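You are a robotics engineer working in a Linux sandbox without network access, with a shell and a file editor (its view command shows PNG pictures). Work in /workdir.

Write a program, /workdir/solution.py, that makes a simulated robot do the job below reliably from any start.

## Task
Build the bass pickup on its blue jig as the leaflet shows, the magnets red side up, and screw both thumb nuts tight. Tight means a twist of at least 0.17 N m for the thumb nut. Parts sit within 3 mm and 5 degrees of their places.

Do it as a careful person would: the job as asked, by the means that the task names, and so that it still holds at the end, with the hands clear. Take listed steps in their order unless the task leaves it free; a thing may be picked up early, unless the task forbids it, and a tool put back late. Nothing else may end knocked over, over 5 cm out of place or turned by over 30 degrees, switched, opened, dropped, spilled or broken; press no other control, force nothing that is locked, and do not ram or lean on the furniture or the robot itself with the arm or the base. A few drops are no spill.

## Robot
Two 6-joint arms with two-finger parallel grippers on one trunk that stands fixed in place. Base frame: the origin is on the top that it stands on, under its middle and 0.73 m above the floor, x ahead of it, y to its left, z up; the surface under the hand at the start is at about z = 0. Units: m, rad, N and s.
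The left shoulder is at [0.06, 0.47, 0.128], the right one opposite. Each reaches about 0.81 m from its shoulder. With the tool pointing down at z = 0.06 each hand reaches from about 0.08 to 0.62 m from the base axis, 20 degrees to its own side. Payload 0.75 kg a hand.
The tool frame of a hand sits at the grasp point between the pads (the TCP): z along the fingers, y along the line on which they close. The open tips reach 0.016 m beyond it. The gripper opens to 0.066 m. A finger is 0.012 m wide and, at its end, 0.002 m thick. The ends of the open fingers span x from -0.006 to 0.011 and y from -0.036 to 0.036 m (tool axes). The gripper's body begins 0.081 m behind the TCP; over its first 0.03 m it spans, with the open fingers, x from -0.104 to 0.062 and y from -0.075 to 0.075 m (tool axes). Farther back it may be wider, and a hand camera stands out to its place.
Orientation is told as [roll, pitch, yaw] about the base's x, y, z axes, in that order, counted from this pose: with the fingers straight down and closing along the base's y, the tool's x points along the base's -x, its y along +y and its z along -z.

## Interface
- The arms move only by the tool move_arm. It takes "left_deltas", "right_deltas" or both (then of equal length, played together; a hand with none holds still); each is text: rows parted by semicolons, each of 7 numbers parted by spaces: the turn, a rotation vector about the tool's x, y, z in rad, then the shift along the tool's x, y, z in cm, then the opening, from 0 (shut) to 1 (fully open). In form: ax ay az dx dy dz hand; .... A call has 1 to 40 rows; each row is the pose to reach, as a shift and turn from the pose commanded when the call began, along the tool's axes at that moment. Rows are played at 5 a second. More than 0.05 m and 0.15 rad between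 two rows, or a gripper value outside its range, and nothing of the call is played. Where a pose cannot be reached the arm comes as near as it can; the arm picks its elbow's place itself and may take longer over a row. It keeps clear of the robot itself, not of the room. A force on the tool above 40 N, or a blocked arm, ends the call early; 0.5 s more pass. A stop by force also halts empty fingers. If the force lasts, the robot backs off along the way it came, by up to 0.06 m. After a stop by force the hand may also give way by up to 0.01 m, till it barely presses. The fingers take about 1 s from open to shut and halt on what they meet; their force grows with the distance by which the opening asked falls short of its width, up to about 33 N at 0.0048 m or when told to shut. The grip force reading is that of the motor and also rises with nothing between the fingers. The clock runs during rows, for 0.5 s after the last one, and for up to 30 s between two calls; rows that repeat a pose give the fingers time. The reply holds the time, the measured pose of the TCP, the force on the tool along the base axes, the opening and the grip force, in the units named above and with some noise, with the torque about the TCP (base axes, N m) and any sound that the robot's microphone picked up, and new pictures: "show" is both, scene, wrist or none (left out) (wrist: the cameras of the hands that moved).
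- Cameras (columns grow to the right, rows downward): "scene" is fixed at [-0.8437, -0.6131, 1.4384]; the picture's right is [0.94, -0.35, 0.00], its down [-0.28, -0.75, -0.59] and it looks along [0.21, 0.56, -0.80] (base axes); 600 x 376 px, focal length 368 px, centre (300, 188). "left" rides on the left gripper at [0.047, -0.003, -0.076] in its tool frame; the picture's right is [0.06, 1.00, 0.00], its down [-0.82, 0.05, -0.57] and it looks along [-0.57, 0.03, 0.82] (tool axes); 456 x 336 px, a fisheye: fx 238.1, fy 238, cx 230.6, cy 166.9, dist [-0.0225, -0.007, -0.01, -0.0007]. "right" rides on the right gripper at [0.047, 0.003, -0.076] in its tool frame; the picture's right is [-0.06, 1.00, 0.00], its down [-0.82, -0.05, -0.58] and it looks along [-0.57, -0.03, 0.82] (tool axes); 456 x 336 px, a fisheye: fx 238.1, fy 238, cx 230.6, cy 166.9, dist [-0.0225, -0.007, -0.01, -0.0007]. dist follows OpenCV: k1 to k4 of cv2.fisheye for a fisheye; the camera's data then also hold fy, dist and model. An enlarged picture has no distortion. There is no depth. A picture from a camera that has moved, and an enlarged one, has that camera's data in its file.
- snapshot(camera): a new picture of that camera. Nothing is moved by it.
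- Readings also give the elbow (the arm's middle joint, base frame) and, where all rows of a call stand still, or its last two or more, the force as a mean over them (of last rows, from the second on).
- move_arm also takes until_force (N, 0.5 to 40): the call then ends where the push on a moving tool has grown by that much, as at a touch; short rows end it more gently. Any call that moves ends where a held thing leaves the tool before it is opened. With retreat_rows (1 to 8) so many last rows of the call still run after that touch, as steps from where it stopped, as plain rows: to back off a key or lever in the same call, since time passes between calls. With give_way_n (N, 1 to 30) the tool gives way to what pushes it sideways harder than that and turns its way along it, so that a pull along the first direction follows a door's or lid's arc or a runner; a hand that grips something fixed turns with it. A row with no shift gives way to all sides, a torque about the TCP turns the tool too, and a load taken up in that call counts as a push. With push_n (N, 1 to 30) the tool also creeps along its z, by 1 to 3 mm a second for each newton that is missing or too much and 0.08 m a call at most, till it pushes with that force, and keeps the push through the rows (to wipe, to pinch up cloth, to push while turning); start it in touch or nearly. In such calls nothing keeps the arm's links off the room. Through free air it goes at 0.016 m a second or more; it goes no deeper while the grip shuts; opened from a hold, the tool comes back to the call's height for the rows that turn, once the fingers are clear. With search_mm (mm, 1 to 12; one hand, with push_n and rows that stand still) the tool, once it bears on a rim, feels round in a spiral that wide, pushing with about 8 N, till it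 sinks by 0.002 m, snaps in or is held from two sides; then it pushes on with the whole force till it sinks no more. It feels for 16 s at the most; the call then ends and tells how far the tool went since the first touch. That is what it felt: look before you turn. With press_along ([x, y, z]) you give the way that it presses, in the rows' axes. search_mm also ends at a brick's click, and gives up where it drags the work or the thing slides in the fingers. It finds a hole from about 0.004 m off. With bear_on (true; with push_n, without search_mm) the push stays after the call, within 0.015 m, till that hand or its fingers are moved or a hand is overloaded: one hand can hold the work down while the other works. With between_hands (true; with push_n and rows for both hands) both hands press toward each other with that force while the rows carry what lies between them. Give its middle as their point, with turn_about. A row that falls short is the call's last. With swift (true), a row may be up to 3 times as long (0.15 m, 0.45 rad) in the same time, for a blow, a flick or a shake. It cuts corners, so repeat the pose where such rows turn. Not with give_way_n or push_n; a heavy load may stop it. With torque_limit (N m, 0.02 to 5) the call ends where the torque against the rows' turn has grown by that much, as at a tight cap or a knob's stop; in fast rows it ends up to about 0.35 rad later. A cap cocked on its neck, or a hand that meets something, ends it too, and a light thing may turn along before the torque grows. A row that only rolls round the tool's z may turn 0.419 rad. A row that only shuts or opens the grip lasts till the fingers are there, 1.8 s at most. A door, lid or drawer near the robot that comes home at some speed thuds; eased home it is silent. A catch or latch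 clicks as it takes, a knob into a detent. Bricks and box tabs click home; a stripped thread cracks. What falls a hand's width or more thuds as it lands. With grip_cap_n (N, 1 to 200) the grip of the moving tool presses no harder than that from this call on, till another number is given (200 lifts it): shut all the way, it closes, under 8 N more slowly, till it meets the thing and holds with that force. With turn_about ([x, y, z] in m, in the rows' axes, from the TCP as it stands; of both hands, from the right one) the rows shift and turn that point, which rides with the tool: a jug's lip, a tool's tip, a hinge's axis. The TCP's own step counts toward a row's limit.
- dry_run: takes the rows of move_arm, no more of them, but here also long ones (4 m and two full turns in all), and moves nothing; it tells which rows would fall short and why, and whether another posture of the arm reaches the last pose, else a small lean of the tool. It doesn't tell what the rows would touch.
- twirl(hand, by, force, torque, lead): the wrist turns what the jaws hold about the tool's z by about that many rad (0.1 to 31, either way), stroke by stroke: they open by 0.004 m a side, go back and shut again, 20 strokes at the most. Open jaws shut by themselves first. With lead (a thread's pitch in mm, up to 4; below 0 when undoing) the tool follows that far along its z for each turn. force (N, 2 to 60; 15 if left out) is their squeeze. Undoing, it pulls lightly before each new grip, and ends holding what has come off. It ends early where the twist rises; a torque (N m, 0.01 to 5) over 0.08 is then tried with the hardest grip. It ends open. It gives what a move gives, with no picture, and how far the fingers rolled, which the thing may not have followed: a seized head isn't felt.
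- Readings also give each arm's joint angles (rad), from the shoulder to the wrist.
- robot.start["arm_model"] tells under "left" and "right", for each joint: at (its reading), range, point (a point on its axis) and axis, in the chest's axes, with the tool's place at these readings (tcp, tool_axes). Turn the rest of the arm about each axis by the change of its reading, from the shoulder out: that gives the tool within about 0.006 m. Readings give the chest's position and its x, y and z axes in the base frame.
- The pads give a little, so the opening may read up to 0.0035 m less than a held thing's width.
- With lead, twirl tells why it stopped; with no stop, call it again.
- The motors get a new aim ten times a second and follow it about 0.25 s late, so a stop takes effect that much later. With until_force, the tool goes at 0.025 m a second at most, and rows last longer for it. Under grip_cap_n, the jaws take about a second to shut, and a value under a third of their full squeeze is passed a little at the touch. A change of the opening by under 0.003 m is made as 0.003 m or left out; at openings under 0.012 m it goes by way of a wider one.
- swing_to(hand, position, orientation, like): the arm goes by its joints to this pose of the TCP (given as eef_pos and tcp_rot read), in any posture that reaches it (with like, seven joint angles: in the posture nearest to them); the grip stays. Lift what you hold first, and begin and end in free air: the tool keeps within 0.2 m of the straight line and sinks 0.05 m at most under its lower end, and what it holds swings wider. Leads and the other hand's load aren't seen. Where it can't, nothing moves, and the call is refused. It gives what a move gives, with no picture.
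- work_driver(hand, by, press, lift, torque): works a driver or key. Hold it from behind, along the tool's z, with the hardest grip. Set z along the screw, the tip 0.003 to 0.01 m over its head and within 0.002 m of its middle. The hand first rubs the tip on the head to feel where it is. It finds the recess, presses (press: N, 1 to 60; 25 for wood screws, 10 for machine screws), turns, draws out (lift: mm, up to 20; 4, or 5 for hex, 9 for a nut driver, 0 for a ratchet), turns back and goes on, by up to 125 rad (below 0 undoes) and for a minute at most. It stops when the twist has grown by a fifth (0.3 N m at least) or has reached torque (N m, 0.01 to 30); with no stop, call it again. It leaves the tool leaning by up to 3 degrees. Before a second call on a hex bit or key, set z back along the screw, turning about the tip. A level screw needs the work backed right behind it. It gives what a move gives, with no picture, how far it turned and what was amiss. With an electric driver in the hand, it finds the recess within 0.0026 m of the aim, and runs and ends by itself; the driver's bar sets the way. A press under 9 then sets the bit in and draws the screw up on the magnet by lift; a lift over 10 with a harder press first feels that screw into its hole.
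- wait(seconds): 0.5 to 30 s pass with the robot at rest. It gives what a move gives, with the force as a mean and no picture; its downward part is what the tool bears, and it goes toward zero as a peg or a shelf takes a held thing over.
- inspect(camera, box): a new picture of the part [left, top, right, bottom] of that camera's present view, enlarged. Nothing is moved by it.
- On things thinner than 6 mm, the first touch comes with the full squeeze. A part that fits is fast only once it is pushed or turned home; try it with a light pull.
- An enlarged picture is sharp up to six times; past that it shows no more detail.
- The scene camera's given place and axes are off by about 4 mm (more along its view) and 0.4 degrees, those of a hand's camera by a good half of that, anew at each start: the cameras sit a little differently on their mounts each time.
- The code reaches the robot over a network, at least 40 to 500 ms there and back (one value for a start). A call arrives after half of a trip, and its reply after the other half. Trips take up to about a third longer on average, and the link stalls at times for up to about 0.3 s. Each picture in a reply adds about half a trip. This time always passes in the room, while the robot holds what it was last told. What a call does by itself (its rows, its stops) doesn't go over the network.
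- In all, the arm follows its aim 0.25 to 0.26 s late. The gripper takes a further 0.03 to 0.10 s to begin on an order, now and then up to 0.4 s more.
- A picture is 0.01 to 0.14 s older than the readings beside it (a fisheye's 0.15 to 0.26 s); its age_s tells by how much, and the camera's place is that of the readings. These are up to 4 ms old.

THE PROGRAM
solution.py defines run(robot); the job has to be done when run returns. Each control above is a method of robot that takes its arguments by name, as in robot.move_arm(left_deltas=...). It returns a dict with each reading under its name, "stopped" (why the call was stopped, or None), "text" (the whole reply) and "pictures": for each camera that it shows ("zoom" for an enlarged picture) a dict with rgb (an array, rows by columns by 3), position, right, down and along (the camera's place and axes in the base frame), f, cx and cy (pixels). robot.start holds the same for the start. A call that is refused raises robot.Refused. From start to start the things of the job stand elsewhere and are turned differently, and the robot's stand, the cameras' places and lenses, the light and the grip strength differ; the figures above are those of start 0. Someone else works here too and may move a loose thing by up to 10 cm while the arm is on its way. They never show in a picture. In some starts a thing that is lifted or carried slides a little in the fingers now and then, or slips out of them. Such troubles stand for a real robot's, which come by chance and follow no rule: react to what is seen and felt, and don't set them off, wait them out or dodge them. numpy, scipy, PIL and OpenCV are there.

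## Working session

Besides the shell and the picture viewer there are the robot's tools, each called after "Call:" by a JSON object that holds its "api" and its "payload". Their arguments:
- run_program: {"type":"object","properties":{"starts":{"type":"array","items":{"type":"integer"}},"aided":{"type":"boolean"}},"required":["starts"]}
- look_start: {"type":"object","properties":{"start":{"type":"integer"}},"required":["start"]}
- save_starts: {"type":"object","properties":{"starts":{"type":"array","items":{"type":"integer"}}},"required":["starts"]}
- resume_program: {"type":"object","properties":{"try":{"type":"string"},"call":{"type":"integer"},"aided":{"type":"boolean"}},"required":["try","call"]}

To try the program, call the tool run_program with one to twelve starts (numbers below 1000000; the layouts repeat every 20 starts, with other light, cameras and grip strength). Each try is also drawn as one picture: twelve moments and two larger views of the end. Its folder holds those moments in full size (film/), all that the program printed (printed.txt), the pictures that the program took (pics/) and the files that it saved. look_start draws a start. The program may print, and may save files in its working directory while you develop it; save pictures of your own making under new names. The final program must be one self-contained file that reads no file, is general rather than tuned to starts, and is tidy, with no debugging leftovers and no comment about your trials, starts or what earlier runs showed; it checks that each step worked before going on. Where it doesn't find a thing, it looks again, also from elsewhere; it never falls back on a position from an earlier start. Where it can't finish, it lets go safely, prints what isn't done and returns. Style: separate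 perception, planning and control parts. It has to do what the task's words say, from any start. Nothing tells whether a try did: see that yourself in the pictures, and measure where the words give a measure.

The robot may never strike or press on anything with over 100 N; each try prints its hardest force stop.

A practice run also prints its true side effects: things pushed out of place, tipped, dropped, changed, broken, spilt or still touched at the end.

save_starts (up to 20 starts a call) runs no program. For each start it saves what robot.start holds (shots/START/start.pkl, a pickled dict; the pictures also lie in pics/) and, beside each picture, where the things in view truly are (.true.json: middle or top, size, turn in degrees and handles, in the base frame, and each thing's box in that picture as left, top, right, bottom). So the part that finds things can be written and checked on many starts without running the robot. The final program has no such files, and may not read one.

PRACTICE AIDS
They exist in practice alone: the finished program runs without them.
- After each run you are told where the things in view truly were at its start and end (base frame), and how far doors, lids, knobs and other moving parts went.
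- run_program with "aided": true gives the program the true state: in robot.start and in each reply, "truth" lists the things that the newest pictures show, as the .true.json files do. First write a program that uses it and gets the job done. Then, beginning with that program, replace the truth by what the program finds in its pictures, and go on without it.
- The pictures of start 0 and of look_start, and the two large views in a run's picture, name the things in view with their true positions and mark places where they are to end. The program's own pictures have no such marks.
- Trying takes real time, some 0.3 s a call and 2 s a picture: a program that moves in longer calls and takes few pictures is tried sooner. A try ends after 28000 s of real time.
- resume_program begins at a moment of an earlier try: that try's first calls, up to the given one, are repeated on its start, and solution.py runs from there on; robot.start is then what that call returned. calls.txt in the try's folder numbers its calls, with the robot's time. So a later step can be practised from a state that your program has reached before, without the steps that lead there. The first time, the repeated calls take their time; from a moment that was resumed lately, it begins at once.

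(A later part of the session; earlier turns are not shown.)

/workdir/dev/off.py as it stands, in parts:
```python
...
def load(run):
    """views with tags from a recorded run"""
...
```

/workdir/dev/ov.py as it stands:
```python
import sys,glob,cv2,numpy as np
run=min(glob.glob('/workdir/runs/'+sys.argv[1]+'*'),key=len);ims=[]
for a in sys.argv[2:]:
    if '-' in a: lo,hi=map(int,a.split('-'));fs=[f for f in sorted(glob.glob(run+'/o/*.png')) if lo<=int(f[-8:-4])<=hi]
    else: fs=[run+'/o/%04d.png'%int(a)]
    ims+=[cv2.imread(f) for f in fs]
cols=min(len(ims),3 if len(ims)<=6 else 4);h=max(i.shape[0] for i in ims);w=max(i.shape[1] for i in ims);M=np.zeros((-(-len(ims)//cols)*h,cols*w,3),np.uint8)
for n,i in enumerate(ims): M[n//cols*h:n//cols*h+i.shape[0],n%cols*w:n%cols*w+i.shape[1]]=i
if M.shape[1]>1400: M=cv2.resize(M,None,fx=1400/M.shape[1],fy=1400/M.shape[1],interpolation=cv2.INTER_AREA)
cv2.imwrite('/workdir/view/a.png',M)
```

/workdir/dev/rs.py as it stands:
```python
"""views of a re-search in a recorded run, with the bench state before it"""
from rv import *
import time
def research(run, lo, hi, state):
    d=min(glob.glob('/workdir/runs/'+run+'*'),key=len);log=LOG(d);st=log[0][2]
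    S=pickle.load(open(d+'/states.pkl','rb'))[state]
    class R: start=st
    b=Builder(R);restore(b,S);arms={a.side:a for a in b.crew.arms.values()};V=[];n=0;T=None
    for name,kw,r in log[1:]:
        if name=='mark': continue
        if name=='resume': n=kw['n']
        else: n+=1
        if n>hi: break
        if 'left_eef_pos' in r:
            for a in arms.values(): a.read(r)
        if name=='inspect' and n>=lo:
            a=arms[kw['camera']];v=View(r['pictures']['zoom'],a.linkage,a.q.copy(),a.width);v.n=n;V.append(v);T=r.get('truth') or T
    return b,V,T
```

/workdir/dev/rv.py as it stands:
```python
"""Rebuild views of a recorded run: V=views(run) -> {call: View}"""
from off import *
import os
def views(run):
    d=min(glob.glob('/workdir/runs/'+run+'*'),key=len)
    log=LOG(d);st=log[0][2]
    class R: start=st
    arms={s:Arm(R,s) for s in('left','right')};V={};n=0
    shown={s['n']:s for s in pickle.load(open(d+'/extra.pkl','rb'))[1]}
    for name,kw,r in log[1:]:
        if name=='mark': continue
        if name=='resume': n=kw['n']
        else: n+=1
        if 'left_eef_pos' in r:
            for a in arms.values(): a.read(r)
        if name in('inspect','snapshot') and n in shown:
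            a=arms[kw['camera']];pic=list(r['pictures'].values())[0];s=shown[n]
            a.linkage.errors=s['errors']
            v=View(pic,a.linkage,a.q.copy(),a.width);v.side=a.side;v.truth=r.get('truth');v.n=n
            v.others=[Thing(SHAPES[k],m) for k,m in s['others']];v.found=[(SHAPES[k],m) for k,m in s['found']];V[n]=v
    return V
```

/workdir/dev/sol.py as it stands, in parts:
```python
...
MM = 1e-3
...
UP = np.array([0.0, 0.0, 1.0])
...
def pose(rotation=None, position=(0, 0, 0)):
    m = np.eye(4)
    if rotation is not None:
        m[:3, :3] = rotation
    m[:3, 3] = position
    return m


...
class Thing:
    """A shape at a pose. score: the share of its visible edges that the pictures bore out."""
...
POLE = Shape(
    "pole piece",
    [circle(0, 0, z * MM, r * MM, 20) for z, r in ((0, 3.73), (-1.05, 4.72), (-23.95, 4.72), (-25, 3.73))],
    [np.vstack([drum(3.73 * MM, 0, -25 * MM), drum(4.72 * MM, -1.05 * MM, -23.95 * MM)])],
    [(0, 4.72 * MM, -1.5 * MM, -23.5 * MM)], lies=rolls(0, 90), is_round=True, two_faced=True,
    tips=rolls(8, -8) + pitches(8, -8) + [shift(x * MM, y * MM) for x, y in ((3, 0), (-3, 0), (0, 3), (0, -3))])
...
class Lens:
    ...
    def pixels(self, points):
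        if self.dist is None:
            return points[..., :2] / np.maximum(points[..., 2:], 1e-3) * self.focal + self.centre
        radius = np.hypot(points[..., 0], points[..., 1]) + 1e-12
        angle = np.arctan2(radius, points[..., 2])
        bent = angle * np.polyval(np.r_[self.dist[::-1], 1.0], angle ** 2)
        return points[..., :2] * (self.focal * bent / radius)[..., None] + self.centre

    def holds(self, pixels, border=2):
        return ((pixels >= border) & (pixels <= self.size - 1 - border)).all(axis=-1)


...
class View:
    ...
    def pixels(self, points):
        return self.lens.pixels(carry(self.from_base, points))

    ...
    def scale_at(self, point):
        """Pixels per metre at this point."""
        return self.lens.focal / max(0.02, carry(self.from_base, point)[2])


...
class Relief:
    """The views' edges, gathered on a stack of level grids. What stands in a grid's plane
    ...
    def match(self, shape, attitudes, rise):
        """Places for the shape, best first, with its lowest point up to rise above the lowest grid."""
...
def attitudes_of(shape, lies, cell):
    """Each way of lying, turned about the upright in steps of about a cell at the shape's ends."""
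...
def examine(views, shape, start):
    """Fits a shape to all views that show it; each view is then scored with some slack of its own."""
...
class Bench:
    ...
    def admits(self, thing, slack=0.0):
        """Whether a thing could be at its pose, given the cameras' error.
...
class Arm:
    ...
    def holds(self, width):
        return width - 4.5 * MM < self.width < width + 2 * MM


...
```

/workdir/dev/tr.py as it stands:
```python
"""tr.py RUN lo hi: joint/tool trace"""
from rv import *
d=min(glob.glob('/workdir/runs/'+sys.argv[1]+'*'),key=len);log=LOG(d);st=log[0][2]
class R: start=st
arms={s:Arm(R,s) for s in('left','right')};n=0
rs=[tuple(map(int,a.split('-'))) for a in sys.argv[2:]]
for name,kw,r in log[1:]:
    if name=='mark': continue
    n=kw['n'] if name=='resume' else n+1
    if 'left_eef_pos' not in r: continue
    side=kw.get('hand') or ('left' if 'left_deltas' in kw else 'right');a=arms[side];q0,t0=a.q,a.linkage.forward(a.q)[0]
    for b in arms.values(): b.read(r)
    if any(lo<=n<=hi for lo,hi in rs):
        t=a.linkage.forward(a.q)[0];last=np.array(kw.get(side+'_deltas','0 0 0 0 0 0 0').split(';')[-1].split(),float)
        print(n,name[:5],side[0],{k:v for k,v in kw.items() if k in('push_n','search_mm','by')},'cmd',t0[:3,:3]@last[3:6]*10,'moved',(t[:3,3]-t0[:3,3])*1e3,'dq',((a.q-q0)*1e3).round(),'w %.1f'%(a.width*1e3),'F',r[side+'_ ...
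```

```bash
cd /workdir/dev; python3 tr.py 025_start46 226-230 233-239 244-249 255-256 326-345 | cut -c1-200; python3 ov.py 025_start46 229 237 248 255 266 277 302 313 326
```

```text
226 move_ r {} cmd [-0.14 -0.44  0.11] moved [-0.2  -1.41 -0.19] dq [ 0. -0.  1. -3.  6.  1.] w 21.0 F [-0.3, -0.9, -1.8] 
227 move_ r {} cmd [-0.37 -0.49 -3.22] moved [-1.18 -0.97 -1.09] dq [ 0.  4. -3.  3. 10.  0.] w 21.0 F [-0.8, -1.3, -0.2] 
228 move_ r {} cmd [-1.16 -0.91 -0.02] moved [-0.9  -1.01  0.1 ] dq [ 0. -0. -0.  1.  7.  0.] w 21.0 F [-1.4, -3.2, -0.4] 
229 move_ r {} cmd [-0.91 -1.04 -0.02] moved [-0.81 -0.41  3.39] dq [ -0.  -0. -11.   3.  15.  -0.] w 21.0 F [-1.7, -5.5, -1.3] 
233 move_ r {} cmd [ 5.07 -0.46  0.8 ] moved [ 7.19 -2.83  3.5 ] dq [-13.  -1.  -9.  -1.   7. -13.] w 21.0 F [-1.1, -2.8, -0.7] 
234 move_ r {} cmd [-0.42  0.88 -2.74] moved [-0.78  1.64  0.72] dq [-0.  0. -3.  8. -3. -4.] w 21.0 F [-0.5, -2.4, -1.3] 
235 move_ r {} cmd [-0.29 -1.12 -5.82] moved [-0.5   0.11 -6.51] dq [ 0. 11.  1.  2. -3. -0.] w 21.0 F [1.9, 2.7, -0.2] 
236 move_ r {} cmd [-0.27  0.57 -0.01] moved [-0.12  0.76 -0.7 ] dq [ 0. -0.  3.  2. -6. -0.] w 21.0 F [2.0, 3.7, -0.2] 
237 move_ r {} cmd [-0.09  0.82  0.02] moved [-0.19  0.21  0.11] dq [ 0. -0. -0.  1. -0.  0.] w 21.0 F [0.0, -0.1, 0.5] 
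239 move_ r {} cmd [-0.37  0.01  4.1 ] moved [-0.6 -1.   3.7] dq [ -0.  -1. -11.   1.  18.   0.] w 21.0 F [0.2, 0.4, -0.7] 
244 move_ r {} cmd [0.58 1.5  0.12] moved [0.52 3.63 0.8 ] dq [  1.   0.  -3.   4. -15.   0.] w 21.0 F [0.6, 2.1, -0.3] 
245 move_ r {} cmd [-0.61 -1.36 -0.85] moved [-0.21 -1.43 -1.49] dq [ 0. -1.  6. -3.  1.  0.] w 21.0 F [1.9, 4.0, 0.3] 
246 move_ r {} cmd [-0.    0.38 -1.36] moved [-0.4 -0.4  0.2] dq [-0. -0. -0.  1.  3. -0.] w 21.0 F [1.5, 1.1, -0.8] 
247 move_ r {} cmd [-0.41 -0.42 -0.01] moved [ 0.09 -0.21  0.58] dq [-1.  1. -4.  1.  5. -0.] w 21.0 F [1.0, 1.3, -0.9] 
248 move_ r {} cmd [ 0.06 -0.26  0.  ] moved [-0.69 -0.89 -1.2 ] dq [ 0.  3. -2. -0.  7.  0.] w 21.0 F [0.2, -0.6, -0.6] 
255 move_ r {} cmd [ 0.22 -0.26 -5.06] moved [-0.09  0.12 -4.4 ] dq [-0. 11. -7.  1.  4. -0.] w 21.0 F [-0.3, -0.9, -1.3] 
327 move_ r {} cmd [  8.57   4.08 -21.49] moved [ 10.63   4.81 -18.4 ] dq [-23.  63.   1. -51. -68.  46.] w 36.0 F [0.5, -1.2, 1.0] 
328 move_ r {} cmd [-1.11 -0.76 -1.56] moved [ 0.19  0.42 -0.3 ] dq [ -5.   2.  -3.  16.  -1. -17.] w 36.0 F [-0.3, -2.1, 2.6] 
329 move_ r {} cmd [-2.14 -0.7  -2.34] moved [-0.41  0.19 -0.4 ] dq [ -1.   1.  -1.   8.  -1. -18.] w 34.9 F [1.9, -2.2, 7.1] 
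330 move_ r {} cmd [-1.47  0.16 -1.5 ] moved [-0.09  0.01 -0.09] dq [ 0.  1. -2.  2.  3. -0.] w 34.7 F [3.0, -1.2, 6.9] 
331 move_ r {} cmd [-1.15 -1.27 -2.38] moved [-0.01 -0.01 -0.01] dq [ 1.  1. -2. -2.  3.  9.] w 34.7 F [1.0, -4.5, 12.5] 
332 move_ r {} cmd [ 1.01 -0.71 -8.86] moved [ 0.22 -0.2   0.21] dq [  3.  -2.   6. -17.  -5.  18.] w 35.4 F [-1.0, -1.7, 5.2] ): the force on the to
333 move_ r {} cmd [ 0.84  0.46 -8.54] moved [-0.11  0.   -0.1 ] dq [  5.   1.   0. -13.   3.  12.] w 35.7 F [-7.6, -13.9, 21.2] 
334 move_ r {} cmd [ 1.63 -0.49 -5.54] moved [-0.   -0.    0.18] dq [-0. -0. -1.  2.  1.  0.] w 35.7 F [-1.0, -1.4, 5.8] ): the force on the to
335 move_ r {} cmd [-10.05  -3.61  19.1 ] moved [-10.7   -3.42  18.33] dq [ 23. -61.  -2.  53.  62. -45.] w 36.0 F [-0.1, -0.4, 0.1] 
336 move_ r {} cmd [0.   0.01 0.85] moved [ 0.8  -1.38  0.67] dq [-4. -2. -1.  5.  6. -0.] w 36.0 F [-0.8, -0.7, 0.1] 
338 move_ r {} cmd [  8.82   4.13 -21.25] moved [  8.     3.21 -19.19] dq [-23.  59.   6. -31. -66.  14.] w 36.2 F [-5.4, -6.7, 10.1] 
339 move_ r {} cmd [ 0.12  0.67 -1.22] moved [-0.12  0.01 -0.01] dq [ 3.  1. -0. -8.  3.  8.] w 36.3 F [-7.2, -10.6, 14.8] 
340 move_ r {} cmd [ 1.45  0.11 -1.48] moved [ 0.31 -0.12 -0.09] dq [-5. -1.  0. 10. -3. -3.] w 36.4 F [-8.2, -13.5, 18.0] 
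341 move_ r {} cmd [ 0.11  0.63 -1.49] moved [-0.4  -0.   -0.09] dq [ 3. -0.  1. -7. -0.  8.] w 35.7 F [-8.3, -13.7, 20.2] 
342 move_ r {} cmd [ 1.56  1.58 -0.51] moved [-0.02  0.    0.2 ] dq [ 2. -0. -0. -4.  2.  6.] w 35.7 F [-1.6, -1.2, 5.1] ): the force on the to
343 move_ r {} cmd [ 3.53  2.27 -8.34] moved [ 0.03  0.21 -0.31] dq [ -1.   1.   0.   2.  -3. -12.] w 35.7 F [-10.9, -14.0, 24.7] 
344 move_ r {} cmd [-0.15 -0.25 -0.02] moved [-0.    0.09  0.29] dq [-0. -1.  0. -0. -1. -0.] w 35.7 F [-1.8, -2.1, 6.2] ): the force on the to
345 move_ r {} cmd [-7.59 -2.1  19.47] moved [-8.5  -3.21 18.32] dq [ 17. -58.  -6.  52.  62. -39.] w 36.0 F [-0.1, 0.7, 0.0] [ WARN:0@0.009] global loadsave.cpp:275 findDecoder imread_('/workdir/runs/025_start46/o/0229.png'): can't open/read file: check file path/integrity
[ WARN:0@0.009] global loadsave.cpp:275 findDecoder imread_('/workdir/runs/025_start46/o/0237.png'): can't open/read file: check file path/integrity
[ WARN:0@0.009] global loadsave.cpp:275 findDecoder imread_('/workdir/runs/025_start46/o/0248.png'): can't open/read file: check file path/integrity
[ WARN:0@0.009] global loadsave.cpp:275 findDecoder imread_('/workdir/runs/025_start46/o/0255.png'): can't open/read file: check file path/integrity
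[ WARN:0@0.009] global loadsave.cpp:275 findDecoder imread_('/workdir/runs/025_start46/o/0266.png'): can't open/read file: check file path/integrity
[ WARN:0@0.009] global loadsave.cpp:275 findDecoder imread_('/workdir/runs/025_start46/o/0277.png'): can't open/read file: check file path/integrity
Traceback (most recent call last):
  File "/workdir/dev/ov.py", line 7, in <module>
    cols=min(len(ims),3 if len(ims)<=6 else 4);h=max(i.shape[0] for i in ims);w=max(i.shape[1] for i in ims);M=np.zeros((-(-len(ims)//cols)*h,cols*w,3),np.uint8)
                                                 ~~~^^^^^^^^^^^^^^^^^^^^^^^^^
  File "/workdir/dev/ov.py", line 7, in <genexpr>
    cols=min(len(ims),3 if len(ims)<=6 else 4);h=max(i.shape[0] for i in ims);w=max(i.shape[1] for i in ims);M=np.zeros((-(-len(ims)//cols)*h,cols*w,3),np.uint8)
                                                     ^^^^^^^
AttributeError: 'NoneType' object has no attribute 'shape'
```

View /workdir/view/a.png

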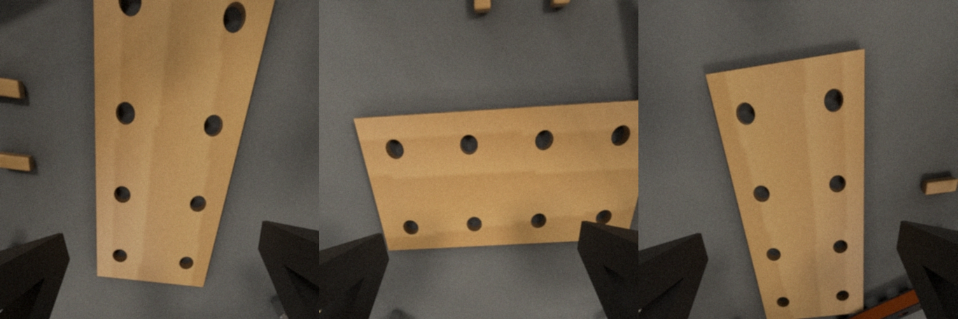

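```bash
cd /workdir/dev; python3 ov.py 025_start46 210 302 313 326 337; python3 sm.py 025_start59 90 | cut -c1-420; python3 sm.py 025_start48 90 | cut -c1-420
```

```text
 {stock spacer frame 20 ((0.96 315 242 24) (0.64 316 223 24) (0.63 315 261 24) (0.50 315 280 24))} {stock pickup cover 20 ((0.86 429 37 20) (0.53 429 56 20) (0.49 429 18 20))} {as frame [230.6 241.6 21.6] 0.29} {stock baseplate 20 ((0.86 231 242 22) (0.47 317 265 13) (0.39 196 -274 13) (0.35 315 193 13))} {stock wound coil 20 ((0.87 396 -97 27) (0.83 467 -279 23) (0.83 467 -279 23) (0.55 468 -281 23) (0.45 447 -314 2
92 177s baseplate#0 L c0.07 L0/0: see0.86(0.9 0.2 -0.8) {as frame [230.4 242.4 20.8] 0.31} s1 s4 G49.3 {DRILL 4 12 [286.4 127.7 113.0]} {LOST 0.00} {stock spacer frame 4 ((0.93 315 242 24) (0.70 315 261 24))} {as frame [315.4 241.3 27.2] 0.92} {as frame [254.5 198.7 20.0] 0.29} {stock baseplate 4 ((0.89 254 199 20) (0.41 366 209 27) (0.35 306 210 13) (0.29 315 242 27))} {NO PLAN (([254.5 198.7 20.2] 16.19))} {stock s
 {stock spacer frame 20 ((0.69 317 236 24) (0.46 317 217 24) (0.46 317 255 24) (0.40 318 274 23))} {stock pickup cover 20 ((0.77 430 -44 20) (0.45 432 -26 20))} {as frame [232.5 237.3 21.4] 0.26} {stock baseplate 20 ((0.81 232 237 21) (0.35 195 -134 21))} {stock wound coil 20 ((0.83 425 -183 23) (0.82 174 -117 21) (0.82 174 -117 21) (0.60 167 -99 21) (0.51 422 -164 23))} {stock bar magnet 20 ((0.84 388 199 23) (0.71 
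92 200s baseplate#0 L c0.07 L0/0: see0.88(0.7 0.3 -0.3) {as frame [232.2 238.1 21.1] 0.31} s1 s1 G49.1 {DRILL 6 12 [308.3 64.0 107.1]} {LOST 0.00} {stock thumb nut 4 ((0.52 220 109 22))} {as frame [337.5 17.1 38.7] 0.90} {stock baseplate 4 ((0.24 337 17 39))} {as frame [318.4 236.7 10.7] 0.20} {stock baseplate 20 ((0.73 318 237 13) (0.50 316 190 28))} {NO PLAN (([318.4 236.7 12.7] 0.01))} {stock spacer frame 4 ((0.65
230 531s baseplate#0 L c4.59 L0/0: see0.54(-6.5 0.5 -0.7) {NO PLAN (([380.1 -202.8 12.7] 0.00))} {stock wound coil 4 ((0.86 425 -183 23) (0.86 425 -183 23))} {stock pole piece 4 ((0.86 421 -285 25) (0.35 428 -273 11))} {stock pole piece 4 ((0.86 429 -258 25) (0.43 426 -265 17))} {stock pole piece 4 ((0.87 367 -319 25))} {stock pole piece 4 ((0.85 313 -207 25))} {as frame [379.5 -203.3 10.8] 0.34} {stock baseplate 4 (
315 770s baseplate#0 L c4.85 L0/0: see0.51(-0.1 -17.1 0.3) {NO PLAN (([379.8 -203.3 12.7] 0.00))} {NO PLAN ()} {NO PLAN ()} {FAILURE the baseplate did not go in} {real 1586 s, cpu 212 s, 288 MB}
```

View /workdir/view/a.png

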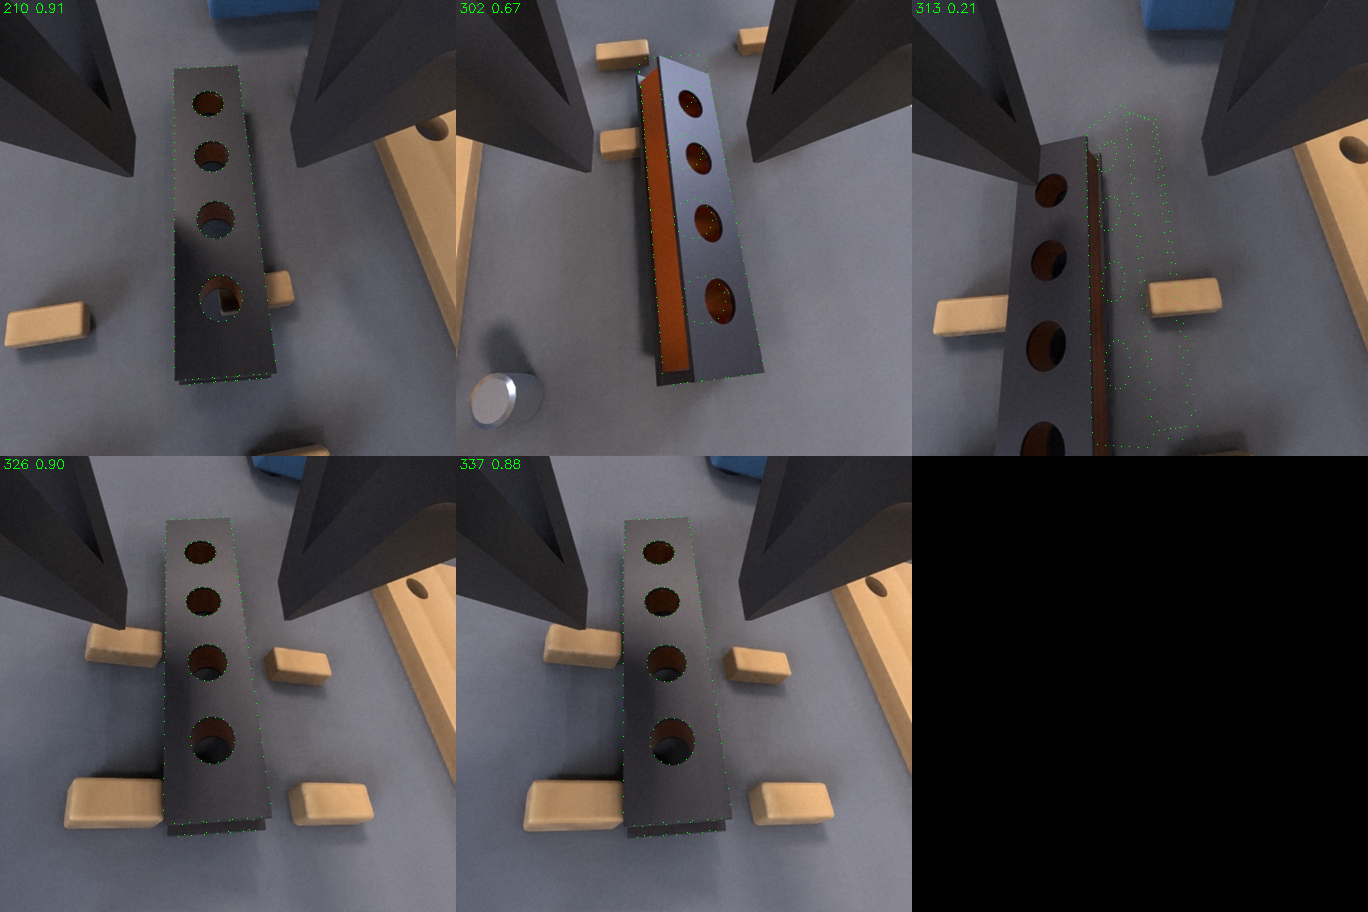

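```bash
cd /workdir; f(){ awk -F'[][ ]' -v a=$2 -v b=$3 '$2>=a && $2<=b' runs/025_start$1/dev.txt | grep "$4" | grep -v STATE | cut -c1-${5:-150}; }; echo == 41; f 41 90 130 "pole piece [0-9]* (" 260; f 41 570 900 "stock pole piece 20\|MOVE\|sight\|NO PLAN" 170 | head -14; echo == 45; f 45 300 900 "DRILL\|stock pole\|MOVE pole piece \(6\|13\)\|NO PLAN" 170 | head -24; echo == 44; f 44 150 430 "DRILL\|stock bar\|MOVE bar\|NO PLAN\|sight bar\|gripped\|False\|set down" 150 | tail -32
```

```text
== 41
[92 180s]  stock pole piece 20 ((0.85 384 105 25) (0.84 422 108 25) (0.79 306 -163 25) (0.77 471 -305 25) (0.75 160 -161 13) (0.68 400 -277 25) (0.65 277 -244 25) (0.56 166 -244 25) (0.52 166 -239 18) (0.50 344 -358 25) (0.43 166 -229 19))
[103 233s]  stock pole piece 4 ((0.59 166 -234 12) (0.42 153 -240 13))
[112 255s]  stock pole piece 4 ((0.61 166 -233 12) (0.57 166 -241 14) (0.44 152 -239 13))
[570 1182s] MOVE pole piece 13 [165.5 -231.6 9.9] (right seat cost 0.13 lean 0.00 0.00 open 23.50 drop 5.50 [311.8 8.8 75.5])
[572 1198s]   sight pole piece 0.21 77 [0.2 0.5 -0.3 0.5 0.7 0.1]
[572 1198s]   NO PLAN (([332.0 8.9 54.0] 0.01))
[693 1485s]  stock pole piece 20 ((0.25 315 191 25) (0.19 333 191 25) (0.18 247 201 25) (0.18 221 201 25))
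[693 1485s]  stock pole piece 20 ((0.40 277 -382 75) (0.38 388 205 17) (0.36 388 275 17) (0.29 311 -17 77))
[732 1609s]   NO PLAN ()
[777 1684s]  stock pole piece 20 ((0.37 332 44 79) (0.36 309 66 79) (0.22 298 289 25) (0.16 333 290 19))
[795 1734s]  stock pole piece 20 ((0.44 184 419 17) (0.40 189 417 17) (0.33 220 -149 17) (0.31 220 279 17))
[833 1848s]   NO PLAN ()
[878 1921s]  stock pole piece 20 ((0.32 305 190 19) (0.26 260 -387 94) (0.24 320 189 29) (0.20 273 -149 25))
[878 1921s]  stock pole piece 20 ((0.30 218 -188 17) (0.28 327 288 17) (0.28 326 191 17) (0.26 221 280 17))
[896 1989s]   NO PLAN ()
[896 1989s]   NO PLAN ()
[896 1989s]   NO PLAN ()
== 45
[308 624s]  stock pole piece 4 ((0.46 316 55 63))
[319 654s]  stock pole piece 4 ()
[328 678s]  stock pole piece 4 ((0.52 191 -50 12))
[337 704s]  stock pole piece 4 ((0.19 312 -34 71))
[337 704s] MOVE pole piece 6 [186.9 -203.4 24.5] (right seat cost 0.66 lean 9.00 9.00 open 23.50 drop 6.24 [336.1 60.4 74.8])
[558 1096s]  stock pole piece 20 ((0.63 319 30 83) (0.58 319 47 80) (0.23 234 201 25) (0.19 227 201 25))
[568 1124s]  stock pole piece 4 ((0.47 336 36 71))
[577 1146s]  stock pole piece 4 ((0.52 334 55 72) (0.43 334 38 72))
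[577 1146s]  stock pole piece 20 ((0.60 318 -1 64) (0.49 308 94 49) (0.33 395 276 17) (0.43 192 -56 17))
[588 1191s]  stock pole piece 4 ()
[599 1221s]  stock pole piece 4 ((0.38 315 89 67) (0.36 316 94 49) (0.34 328 89 67))
[608 1252s]  stock pole piece 4 ((0.21 396 276 17))
[619 1282s]  stock pole piece 4 ((0.47 190 -49 17) (0.39 204 -45 11))
[619 1282s]   NO PLAN ()
[664 1356s]  stock pole piece 20 ((0.58 198 -55 25) (0.36 295 -52 25) (0.46 199 -44 25) (0.44 186 -42 25))
[675 1385s]  stock pole piece 4 ((0.36 200 -45 19) (0.45 186 -44 25))
[684 1407s]  stock pole piece 4 ()
[693 1429s]  stock pole piece 4 ((0.50 197 -44 30) (0.45 186 -43 18))
[702 1451s]  stock pole piece 4 ((0.43 193 -44 34))
[702 1451s]  stock pole piece 20 ((0.42 320 95 64) (0.40 190 -338 10) (0.22 282 -149 17) (0.21 332 291 17))
[713 1489s]  stock pole piece 4 ()
[723 1519s]  stock pole piece 4 ()
[723 1519s]   NO PLAN ()
[768 1590s]  stock pole piece 20 ((0.46 290 -150 25) (0.31 317 9 73) (0.19 339 292 25) (0.18 305 291 25))
== 44
[156 337s]  stock bar magnet 4 ((0.97 391 204 20))
[162 360s]   gripped 49.00 32.80 [0.1 -0.3 0.3 1.9 2.5 -0.0]
[178 387s] MOVE bar magnet 2 [391.4 273.2 22.2] (left seat cost 0.55 lean 8.99 0.00 open 22.00 drop 4.70 [321.5 58.2 62.3])
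[180 391s]   sight bar magnet 0.80 121 [0.0 0.4 -0.9 -69.3 4.6 3.9]
[186 400s]   gripped 7.00 33.30 [-0.1 0.4 0.2 -2.1 0.1 -2.0]
[203 424s] MOVE bar magnet 3 [390.9 204.1 20.4] (left seat cost 0.30 lean 0.00 0.00 open 22.00 drop 4.70 [321.8 18.1 62.3])
[206 432s]   sight bar magnet 0.91 121 [0.7 -0.2 0.3 1.6 1.1 -4.4]
[213 443s]   gripped 6.80 33.10 [0.2 1.8 -0.6 -3.8 -7.6 3.7]
[216 449s]   DRILL 9 19 [382.9 135.5 103.8]
[224 466s]  stock bar magnet 4 ((0.52 419 193 17) (0.15 312 189 16) (0.13 322 189 16))
[233 497s]  stock bar magnet 4 ((0.39 419 193 16))
[279 573s]  stock bar magnet 20 ((0.41 323 289 16) (0.39 312 289 16) (0.49 419 193 17) (0.25 238 280 16))
[288 603s]  stock bar magnet 4 ((0.16 313 289 16) (0.15 323 289 16))
[297 627s]  stock bar magnet 4 ((0.17 313 288 16) (0.13 323 288 16))
[306 651s]  stock bar magnet 4 ((0.40 419 193 16))
[306 651s]   NO PLAN ()
[352 726s]  stock bar magnet 20 ((0.39 331 101 48) (0.24 238 279 16) (0.23 237 200 16) (0.21 226 279 16))
[361 756s]  stock bar magnet 4 ((0.42 419 193 16))
[361 756s]   NO PLAN ()
[407 831s]  stock bar magnet 20 ((0.36 238 200 16) (0.30 312 189 18) (0.20 390 207 16) (0.19 322 189 19))
[417 862s]  stock bar magnet 4 ((0.14 227 199 16) (0.13 238 199 16))
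[426 886s]  stock bar magnet 4 ((0.36 420 194 17))
[426 886s]   NO PLAN ()
[426 886s]   NO PLAN ()
[426 886s]   NO PLAN ()
[426 886s]   NO PLAN ()
[426 886s]   NO PLAN ()
[426 886s]   NO PLAN ()
[426 886s]   NO PLAN ()
```

```bash
cd /workdir; f(){ awk -F'[][ ]' -v a=$2 -v b=$3 '$2>=a && $2<=b' runs/025_start$1/dev.txt | grep "$4" | grep -v STATE | cut -c1-${5:-150}; }; echo == 49; f 49 120 330 "DRILL\|stock spacer\|MOVE sp\|NO PLAN\|sight sp\|gripped\|False\|set down" 150 | head -20; echo == 59;  f 59 100 330 "stock base\|MOVE\|NO PLAN\|sight" 130 | head -8; for s in 50 57 55 42 54; do echo == $s; f $s 0 999 "DRILL\|NO PLAN\|SPOT\|TWIST" 60 | tr '\n' ' ' | sed 's/  */ /g' | cut -c1-900; echo; done
```

```text
== 49
[122 340s]  stock spacer frame 4 ((0.91 317 246 25) (0.59 317 265 25))
[131 371s]   gripped 49.50 31.00 [-0.7 0.6 -0.2 -3.3 -3.0 -0.6]
[148 405s] MOVE spacer frame 1 [317.3 245.8 24.8] (left seat cost 0.02 lean 0.00 0.00 open 64.00 drop 0.00 [327.2 48.4 60.0])
[151 414s]   sight spacer frame 0.96 358 [-0.2 -1.3 -0.6 -0.5 0.5 -0.3]
[157 426s]   gripped 49.10 31.40 [0.3 0.4 -0.1 7.1 2.2 -1.0]
[160 433s]   DRILL 6 11 [329.1 58.1 99.8]
[168 451s]  stock spacer frame 4 ()
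[214 557s]  stock spacer frame 20 ()
[214 557s]   NO PLAN ()
[260 666s]  stock spacer frame 20 ()
[260 666s]   NO PLAN ()
[306 779s]  stock spacer frame 20 ()
[306 779s]   NO PLAN ()
[306 779s]   NO PLAN ()
[306 779s]   NO PLAN ()
[306 779s]   NO PLAN ()
[306 779s]   NO PLAN ()
[306 779s]   NO PLAN ()
[306 779s]   NO PLAN ()
== 59
[114 247s]  stock baseplate 4 ((0.89 254 199 20) (0.41 366 209 27) (0.35 306 210 13) (0.29 315 242 27))
[114 247s]   NO PLAN (([254.5 198.7 20.2] 16.19))
[123 274s]  stock baseplate 4 ((0.92 254 199 20) (0.42 146 192 13) (0.42 320 195 16) (0.40 350 166 17))
[123 274s]   NO PLAN (([254.3 198.6 20.5] 15.96))
[132 301s]  stock baseplate 4 ((0.92 254 199 21) (0.41 350 166 17) (0.37 145 189 13) (0.35 205 204 27))
[141 329s]  stock baseplate 4 ((0.58 316 211 27) (0.53 316 196 27) (0.50 304 209 13))
[141 329s]   NO PLAN (([315.6 211.1 26.8] 0.00) ([254.4 198.8 20.5] 16.59))
[150 357s]  stock baseplate 4 ((0.56 254 217 19) (0.90 255 199 20))
== 50
[105 251s] DRILL 5 12 [302.7 94.9 110.9] [145 343s] DRILL 1 11 [330.3 204.4 104.1] [192 450s] DRILL 4 10 [336.2 77.4 101.1] [246 557s] MOVE wound coil 4 [437.9 -84.2 23.4] (right SPOT [304 676s] DRILL 13 18 [435.2 -179.0 119.5] 

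== 57
[102 241s] NO PLAN (([315.9 240.4 17.4] 10.06)) [125 326s] DRILL 2 21 [236.3 223.2 102.0] [176 429s] DRILL 11 19 [329.4 149.6 109.1] [251 568s] DRILL 2 13 [386.5 197.8 103.6] [301 664s] DRILL 10 21 [270.8 -90.1 114.7] 

== 55
[333 596s] DRILL 11 22 [238.9 -94.6 128.0] [382 717s] MOVE pole piece 9 [251.6 -95.5 16.6] (right SPOT [531 992s] DRILL 5 20 [422.6 115.3 101.6] [569 1082s] MOVE thumb nut 15 [126.7 49.4 13.0] (left SPOT c [571 1086s] MOVE thumb nut 15 [129.8 51.0 13.8] (right SPOT [576 1097s] MOVE thumb nut 15 [129.7 50.4 7.5] (left SPOT co [581 1108s] MOVE thumb nut 15 [129.6 50.5 13.8] (left SPOT c [606 1154s] DRILL 17 25 [286.9 100.7 117.2] [614 1169s] MOVE thumb nut 15 [236.9 100.4 22.1] (left SPOT [713 1362s] TWIST 0.24 False -51.04 0.15 26.60 () [721 1371s] TWIST 0.24 False -50.54 0.18 26.70 () [729 1380s] TWIST 0.24 False -50.87 0.16 27.00 () [740 1393s] TWIST 0.24 True -31.98 -0.11 26.50 () [749 1402s] TWIST 0.22 True -19.02 -0.16 27.00 () [832 1553s] TWIST 0.24 True 46.40 -0.17 27.20 ((87.00 -25) [840 1561s] TWIST 0.24 True 23.36 -0.21 27.00 ((87.00 -25) [857 1586s] TWIST 0.24 True -13.56 -0.20

== 42
[191 409s] MOVE wound coil 4 [156.2 -128.2 13.6] (right SPOT [213 463s] MOVE wound coil 4 [234.1 45.6 23.0] (left SPOT co [287 621s] MOVE wound coil 5 [249.6 -19.9 23.0] (left SPOT c [308 685s] MOVE wound coil 5 [233.6 44.1 56.0] (right SPOT c [511 1110s] DRILL 16 20 [331.0 4.6 104.4] [569 1280s] MOVE pole piece 12 [390.1 -8.4 16.6] (right SPOT [652 1466s] DRILL 2 13 [391.8 312.4 107.4] [692 1564s] DRILL 12 23 [261.3 99.8 117.1] [701 1585s] MOVE thumb nut 15 [251.4 71.8 23.6] (left SPOT c [719 1629s] MOVE thumb nut 15 [232.8 25.5 23.6] (left SPOT c [739 1670s] MOVE thumb nut 15 [201.4 -12.6 22.3] (right SPOT [761 1729s] MOVE thumb nut 15 [234.5 42.1 22.2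] (right SPOT [860 1932s] TWIST 0.24 False -50.88 0.20 32.60 ((-136.00 9 [868 1942s] TWIST 0.24 True -17.88 -0.10 32.80 ((-141.00 9 [876 1953s] TWIST 0.24 False -50.76 0.18 33.00 ((-149.00 9 [884 1964s] TWIST 0.24 True -39.22 -0.09 32.80 

== 54
[224 515s] MOVE wound coil 5 [449.4 -232.0 22.9] (right SPOT [391 838s] DRILL 3 21 [322.9 -71.4 113.6] [489 1034s] DRILL 14 23 [341.0 15.5 112.5] [717 1688s] MOVE pole piece 13 [338.4 -17.9 16.7] (left SPOT [783 1826s] MOVE thumb nut 15 [126.9 92.2 13.0] (left SPOT c [802 1863s] MOVE thumb nut 15 [133.7 180.2 13.0] (left SPOT [829 1919s] DRILL 1 12 [222.7 126.0 116.0] [837 1935s] MOVE thumb nut 15 [242.3 18.4 22.2] (right SPOT [880 2033s] MOVE thumb nut 15 [235.2 43.3 22.4] (right SPOT 
```

```bash
cd /workdir/dev; cat > crop.py <<'E'
"""crop.py RUN:lo-hi:x,y,z:half ... crops round a point in the recorded views"""
from rs import *
import pickle
rows=[]
for a in sys.argv[1:]:
    run,r,p,h=a.split(':');lo,hi=map(int,r.split('-'));p=np.array(p.split(','),float)*1e-3;h=float(h)*1e-3
    S=sorted(pickle.load(open('/workdir/runs/%s/states.pkl'%run,'rb')))
    b,V,T=research(run,lo,hi,max([s for s in S if s<=lo] or S[:1]));ims=[]
    for v in V:
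        c=v.pixels(p[None])[0];k=h*v.scale_at(p)
        if not v.lens.holds(c[None],5)[0]: continue
        M=np.array([[110/k,0,110-110/k*c[0]],[0,110/k,110-110/k*c[1]]]);im=cv2.warpAffine(v.rgb,M,(220,220),flags=cv2.INTER_CUBIC);cv2.putText(im,'%s %d'%(run[-2:],v.n),(3,14),0,.45,(0,255,0),1);ims.append(im)
    ims=ims[:6];rows.append(np.hstack(ims+[np.zeros((220,220,3),np.uint8)]*(6-len(ims))))
cv2.imwrite('/workdir/view/a.png',np.vstack(rows)[...,::-1])
E
python3 crop.py 025_start41:93-112:157,-236,5:25 025_start45:320-328:188,-50,17:25 025_start44:217-233:419,193,16:30 025_start48:100-160:249,139,22:90 025_start49:161-214:338,129,43:90 025_start59:104-114:254,199,20:90
```

```text
(no output)
```

View /workdir/view/a.png

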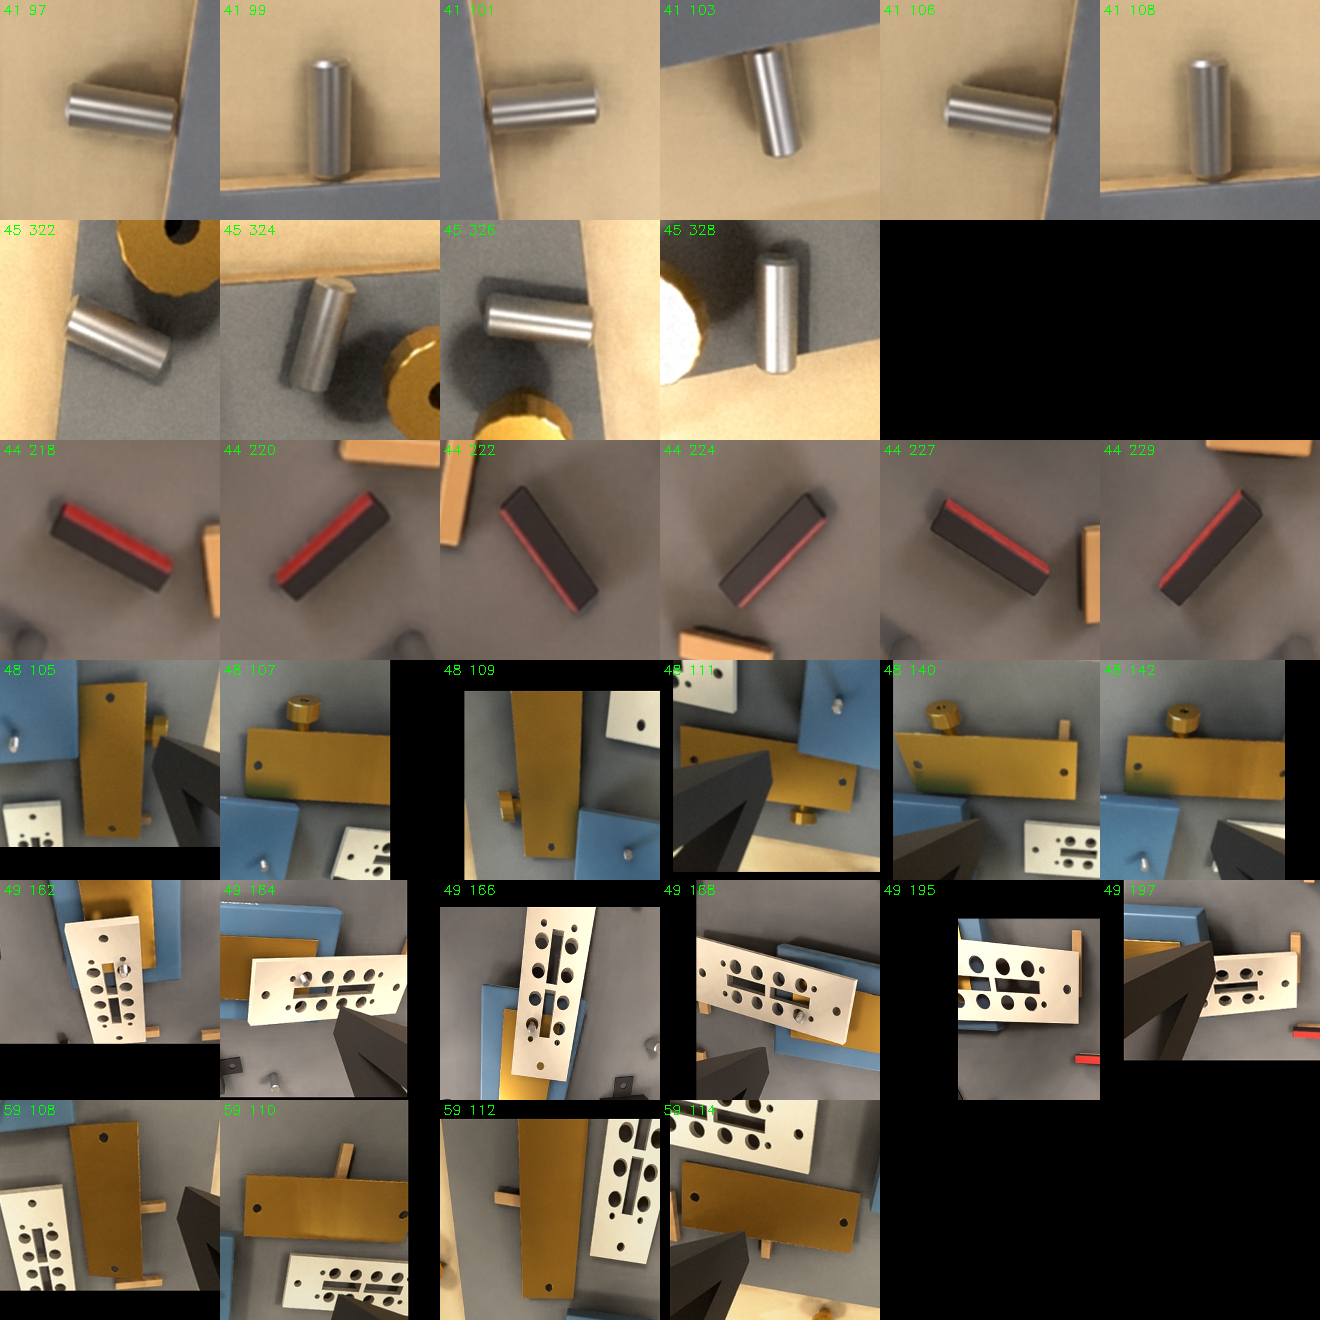

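```bash
cd /workdir; grep -n "stock pole piece" runs/025_start55/dev.txt | sed -n 2,9p | cut -c1-130; grep -n "sight pole" runs/025_start55/dev.txt runs/025_start42/dev.txt runs/025_start54/dev.txt | awk '$6<0.7' | cut -c1-130 | head; for s in 41 45; do python3 -c "
import pickle;print(sorted(pickle.load(open('runs/025_start$s/states.pkl','rb'))))"; done; cd dev; cat > lp1.py <<'E'
from rs import *
import sol,pickle
from multiprocessing import Pool
def load(run,lo,hi,state):
    b,V,T=research(run,lo,hi,state);return b,[v for v in V if v.rgb.shape[0]==456 and abs(v.lens.focal-V[-1].lens.focal)<1]
def job(a):
    run,lo,hi,state,p=a;p=np.array(p)*1e-3
    b,V=load(run,lo,hi,state);x,y=b.bench.board[:2,3];b.bench.loose=[t for t in b.bench.loose if np.linalg.norm(t.middle-p)>0.02]
    stack=b.bench.stack()
    for v in V: v.others=stack+b.bench.fixed+b.bench.loose
    low,high=(np.array([0.08,y-0.47,0]),np.array([x+0.2,y+0.42,21*MM])) if len(V)>8 else (np.r_[p[:2]-.05,0],np.r_[p[:2]+.05,21*MM])
    cell=1.25*MM;border=np.array([1,1,0])*(POLE.radius+3*cell);R=Relief(V,'colour',low-border,high+border+UP*9.5*MM,cell,[])
    M=R.match(POLE,attitudes_of(POLE,[POLE.lies[1]],cell),high[2]-low[2]);out=[run+' %d views'%len(V)];k=0
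    for m in M:
        t=Thing(POLE,m);ok=b.bench.admits(t,slack=0.001);k+=ok
        if np.linalg.norm((t.middle-p)[:2])<0.009 and len(out)<4:
            f=examine(V,POLE,m);out.append('rank %d adm %s start %s -> %s %.2f axis %s adm %s'%(k,ok,np.round(t.middle*1e3),np.round(f.middle*1e3),f.score,f.pose[:3,2].round(2),b.bench.admits(f)))
    return '\n  '.join(out)
J=[('025_start41',50,92,112,(157,-236,5)),('025_start41',95,103,112,(157,-236,5)),('025_start41',735,777,732,(157,-236,5)),('025_start45',320,328,337,(188,-50,17)),('025_start45',535,577,619,(188,-50,17))]
if __name__=='__main__':
    for o in Pool(2).imap(job,J): print(o,flush=True)
E
python3 lp1.py
```

```text
231:[342 615s]  stock pole piece 4 ((0.53 289 3 93) (0.43 281 -56 25) (0.40 326 -29 60) (0.08 218 -149 25))
232:[353 640s]  stock pole piece 4 ((0.50 300 15 70) (0.37 297 -4 76) (0.34 308 -4 68))
233:[364 664s]  stock pole piece 4 ()
234:[373 686s]  stock pole piece 4 ()
235:[373 686s]  stock pole piece 4 ((0.66 253 -98 17) (0.51 319 3 64) (0.47 353 -57 17) (0.45 287 -56 17))
236:[382 717s]  stock pole piece 4 ((0.66 252 -96 17))
runs/025_start54/dev.txt:454:[717 1688s]   sight pole piece 0.68 73 [6.3 -13.8 2.1 39.6 -13.3 0.6]
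[112, 138, 161, 181, 206, 236, 286, 313, 389, 410, 441, 468, 491, 513, 526, 549, 570, 572, 648, 732, 833, 896]
[103, 127, 154, 173, 199, 221, 239, 337, 377, 398, 424, 453, 476, 494, 514, 619, 723, 812]
025_start41 20 views
  rank 7 adm True start [ 158. -229.    7.] -> [ 158. -229.    8.] 0.46 axis [ 1.   -0.03  0.02] adm True
  rank 8 adm True start [ 159. -239.    7.] -> [ 159. -239.    6.] 0.48 axis [0.99 0.14 0.03] adm True
025_start41 4 views
  rank 1 adm True start [ 160. -243.    5.] -> [ 160. -242.    5.] 0.46 axis [ 0.98 -0.18  0.07] adm True
  rank 2 adm True start [ 159. -234.    7.] -> [ 160. -235.    9.] 0.58 axis [ 1.    0.   -0.03] adm True
025_start41 20 views
  rank 11 adm True start [ 159. -243.    7.] -> [ 160. -243.    9.] 0.48 axis [ 1.   -0.06  0.06] adm True
  rank 18 adm True start [ 158. -233.   10.] -> [ 159. -232.    7.] 0.57 axis [ 1.   -0.03  0.  ] adm True
025_start45 4 views
  rank 0 adm False start [191. -57.   7.] -> [191. -57.   8.] 0.40 axis [0.99 0.12 0.11] adm False
  rank 1 adm True start [190. -46.  15.] -> [190. -45.  14.] 0.37 axis [ 1.   -0.03  0.04] adm True
025_start45 20 views
  rank 6 adm False start [192. -58.  10.] -> [192. -59.   8.] 0.39 axis [ 0.99  0.14 -0.04] adm False
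  rank 10 adm True start [191. -42.  22.] -> [191. -42.  21.] 0.35 axis [ 1.  0. -0.] adm True
```

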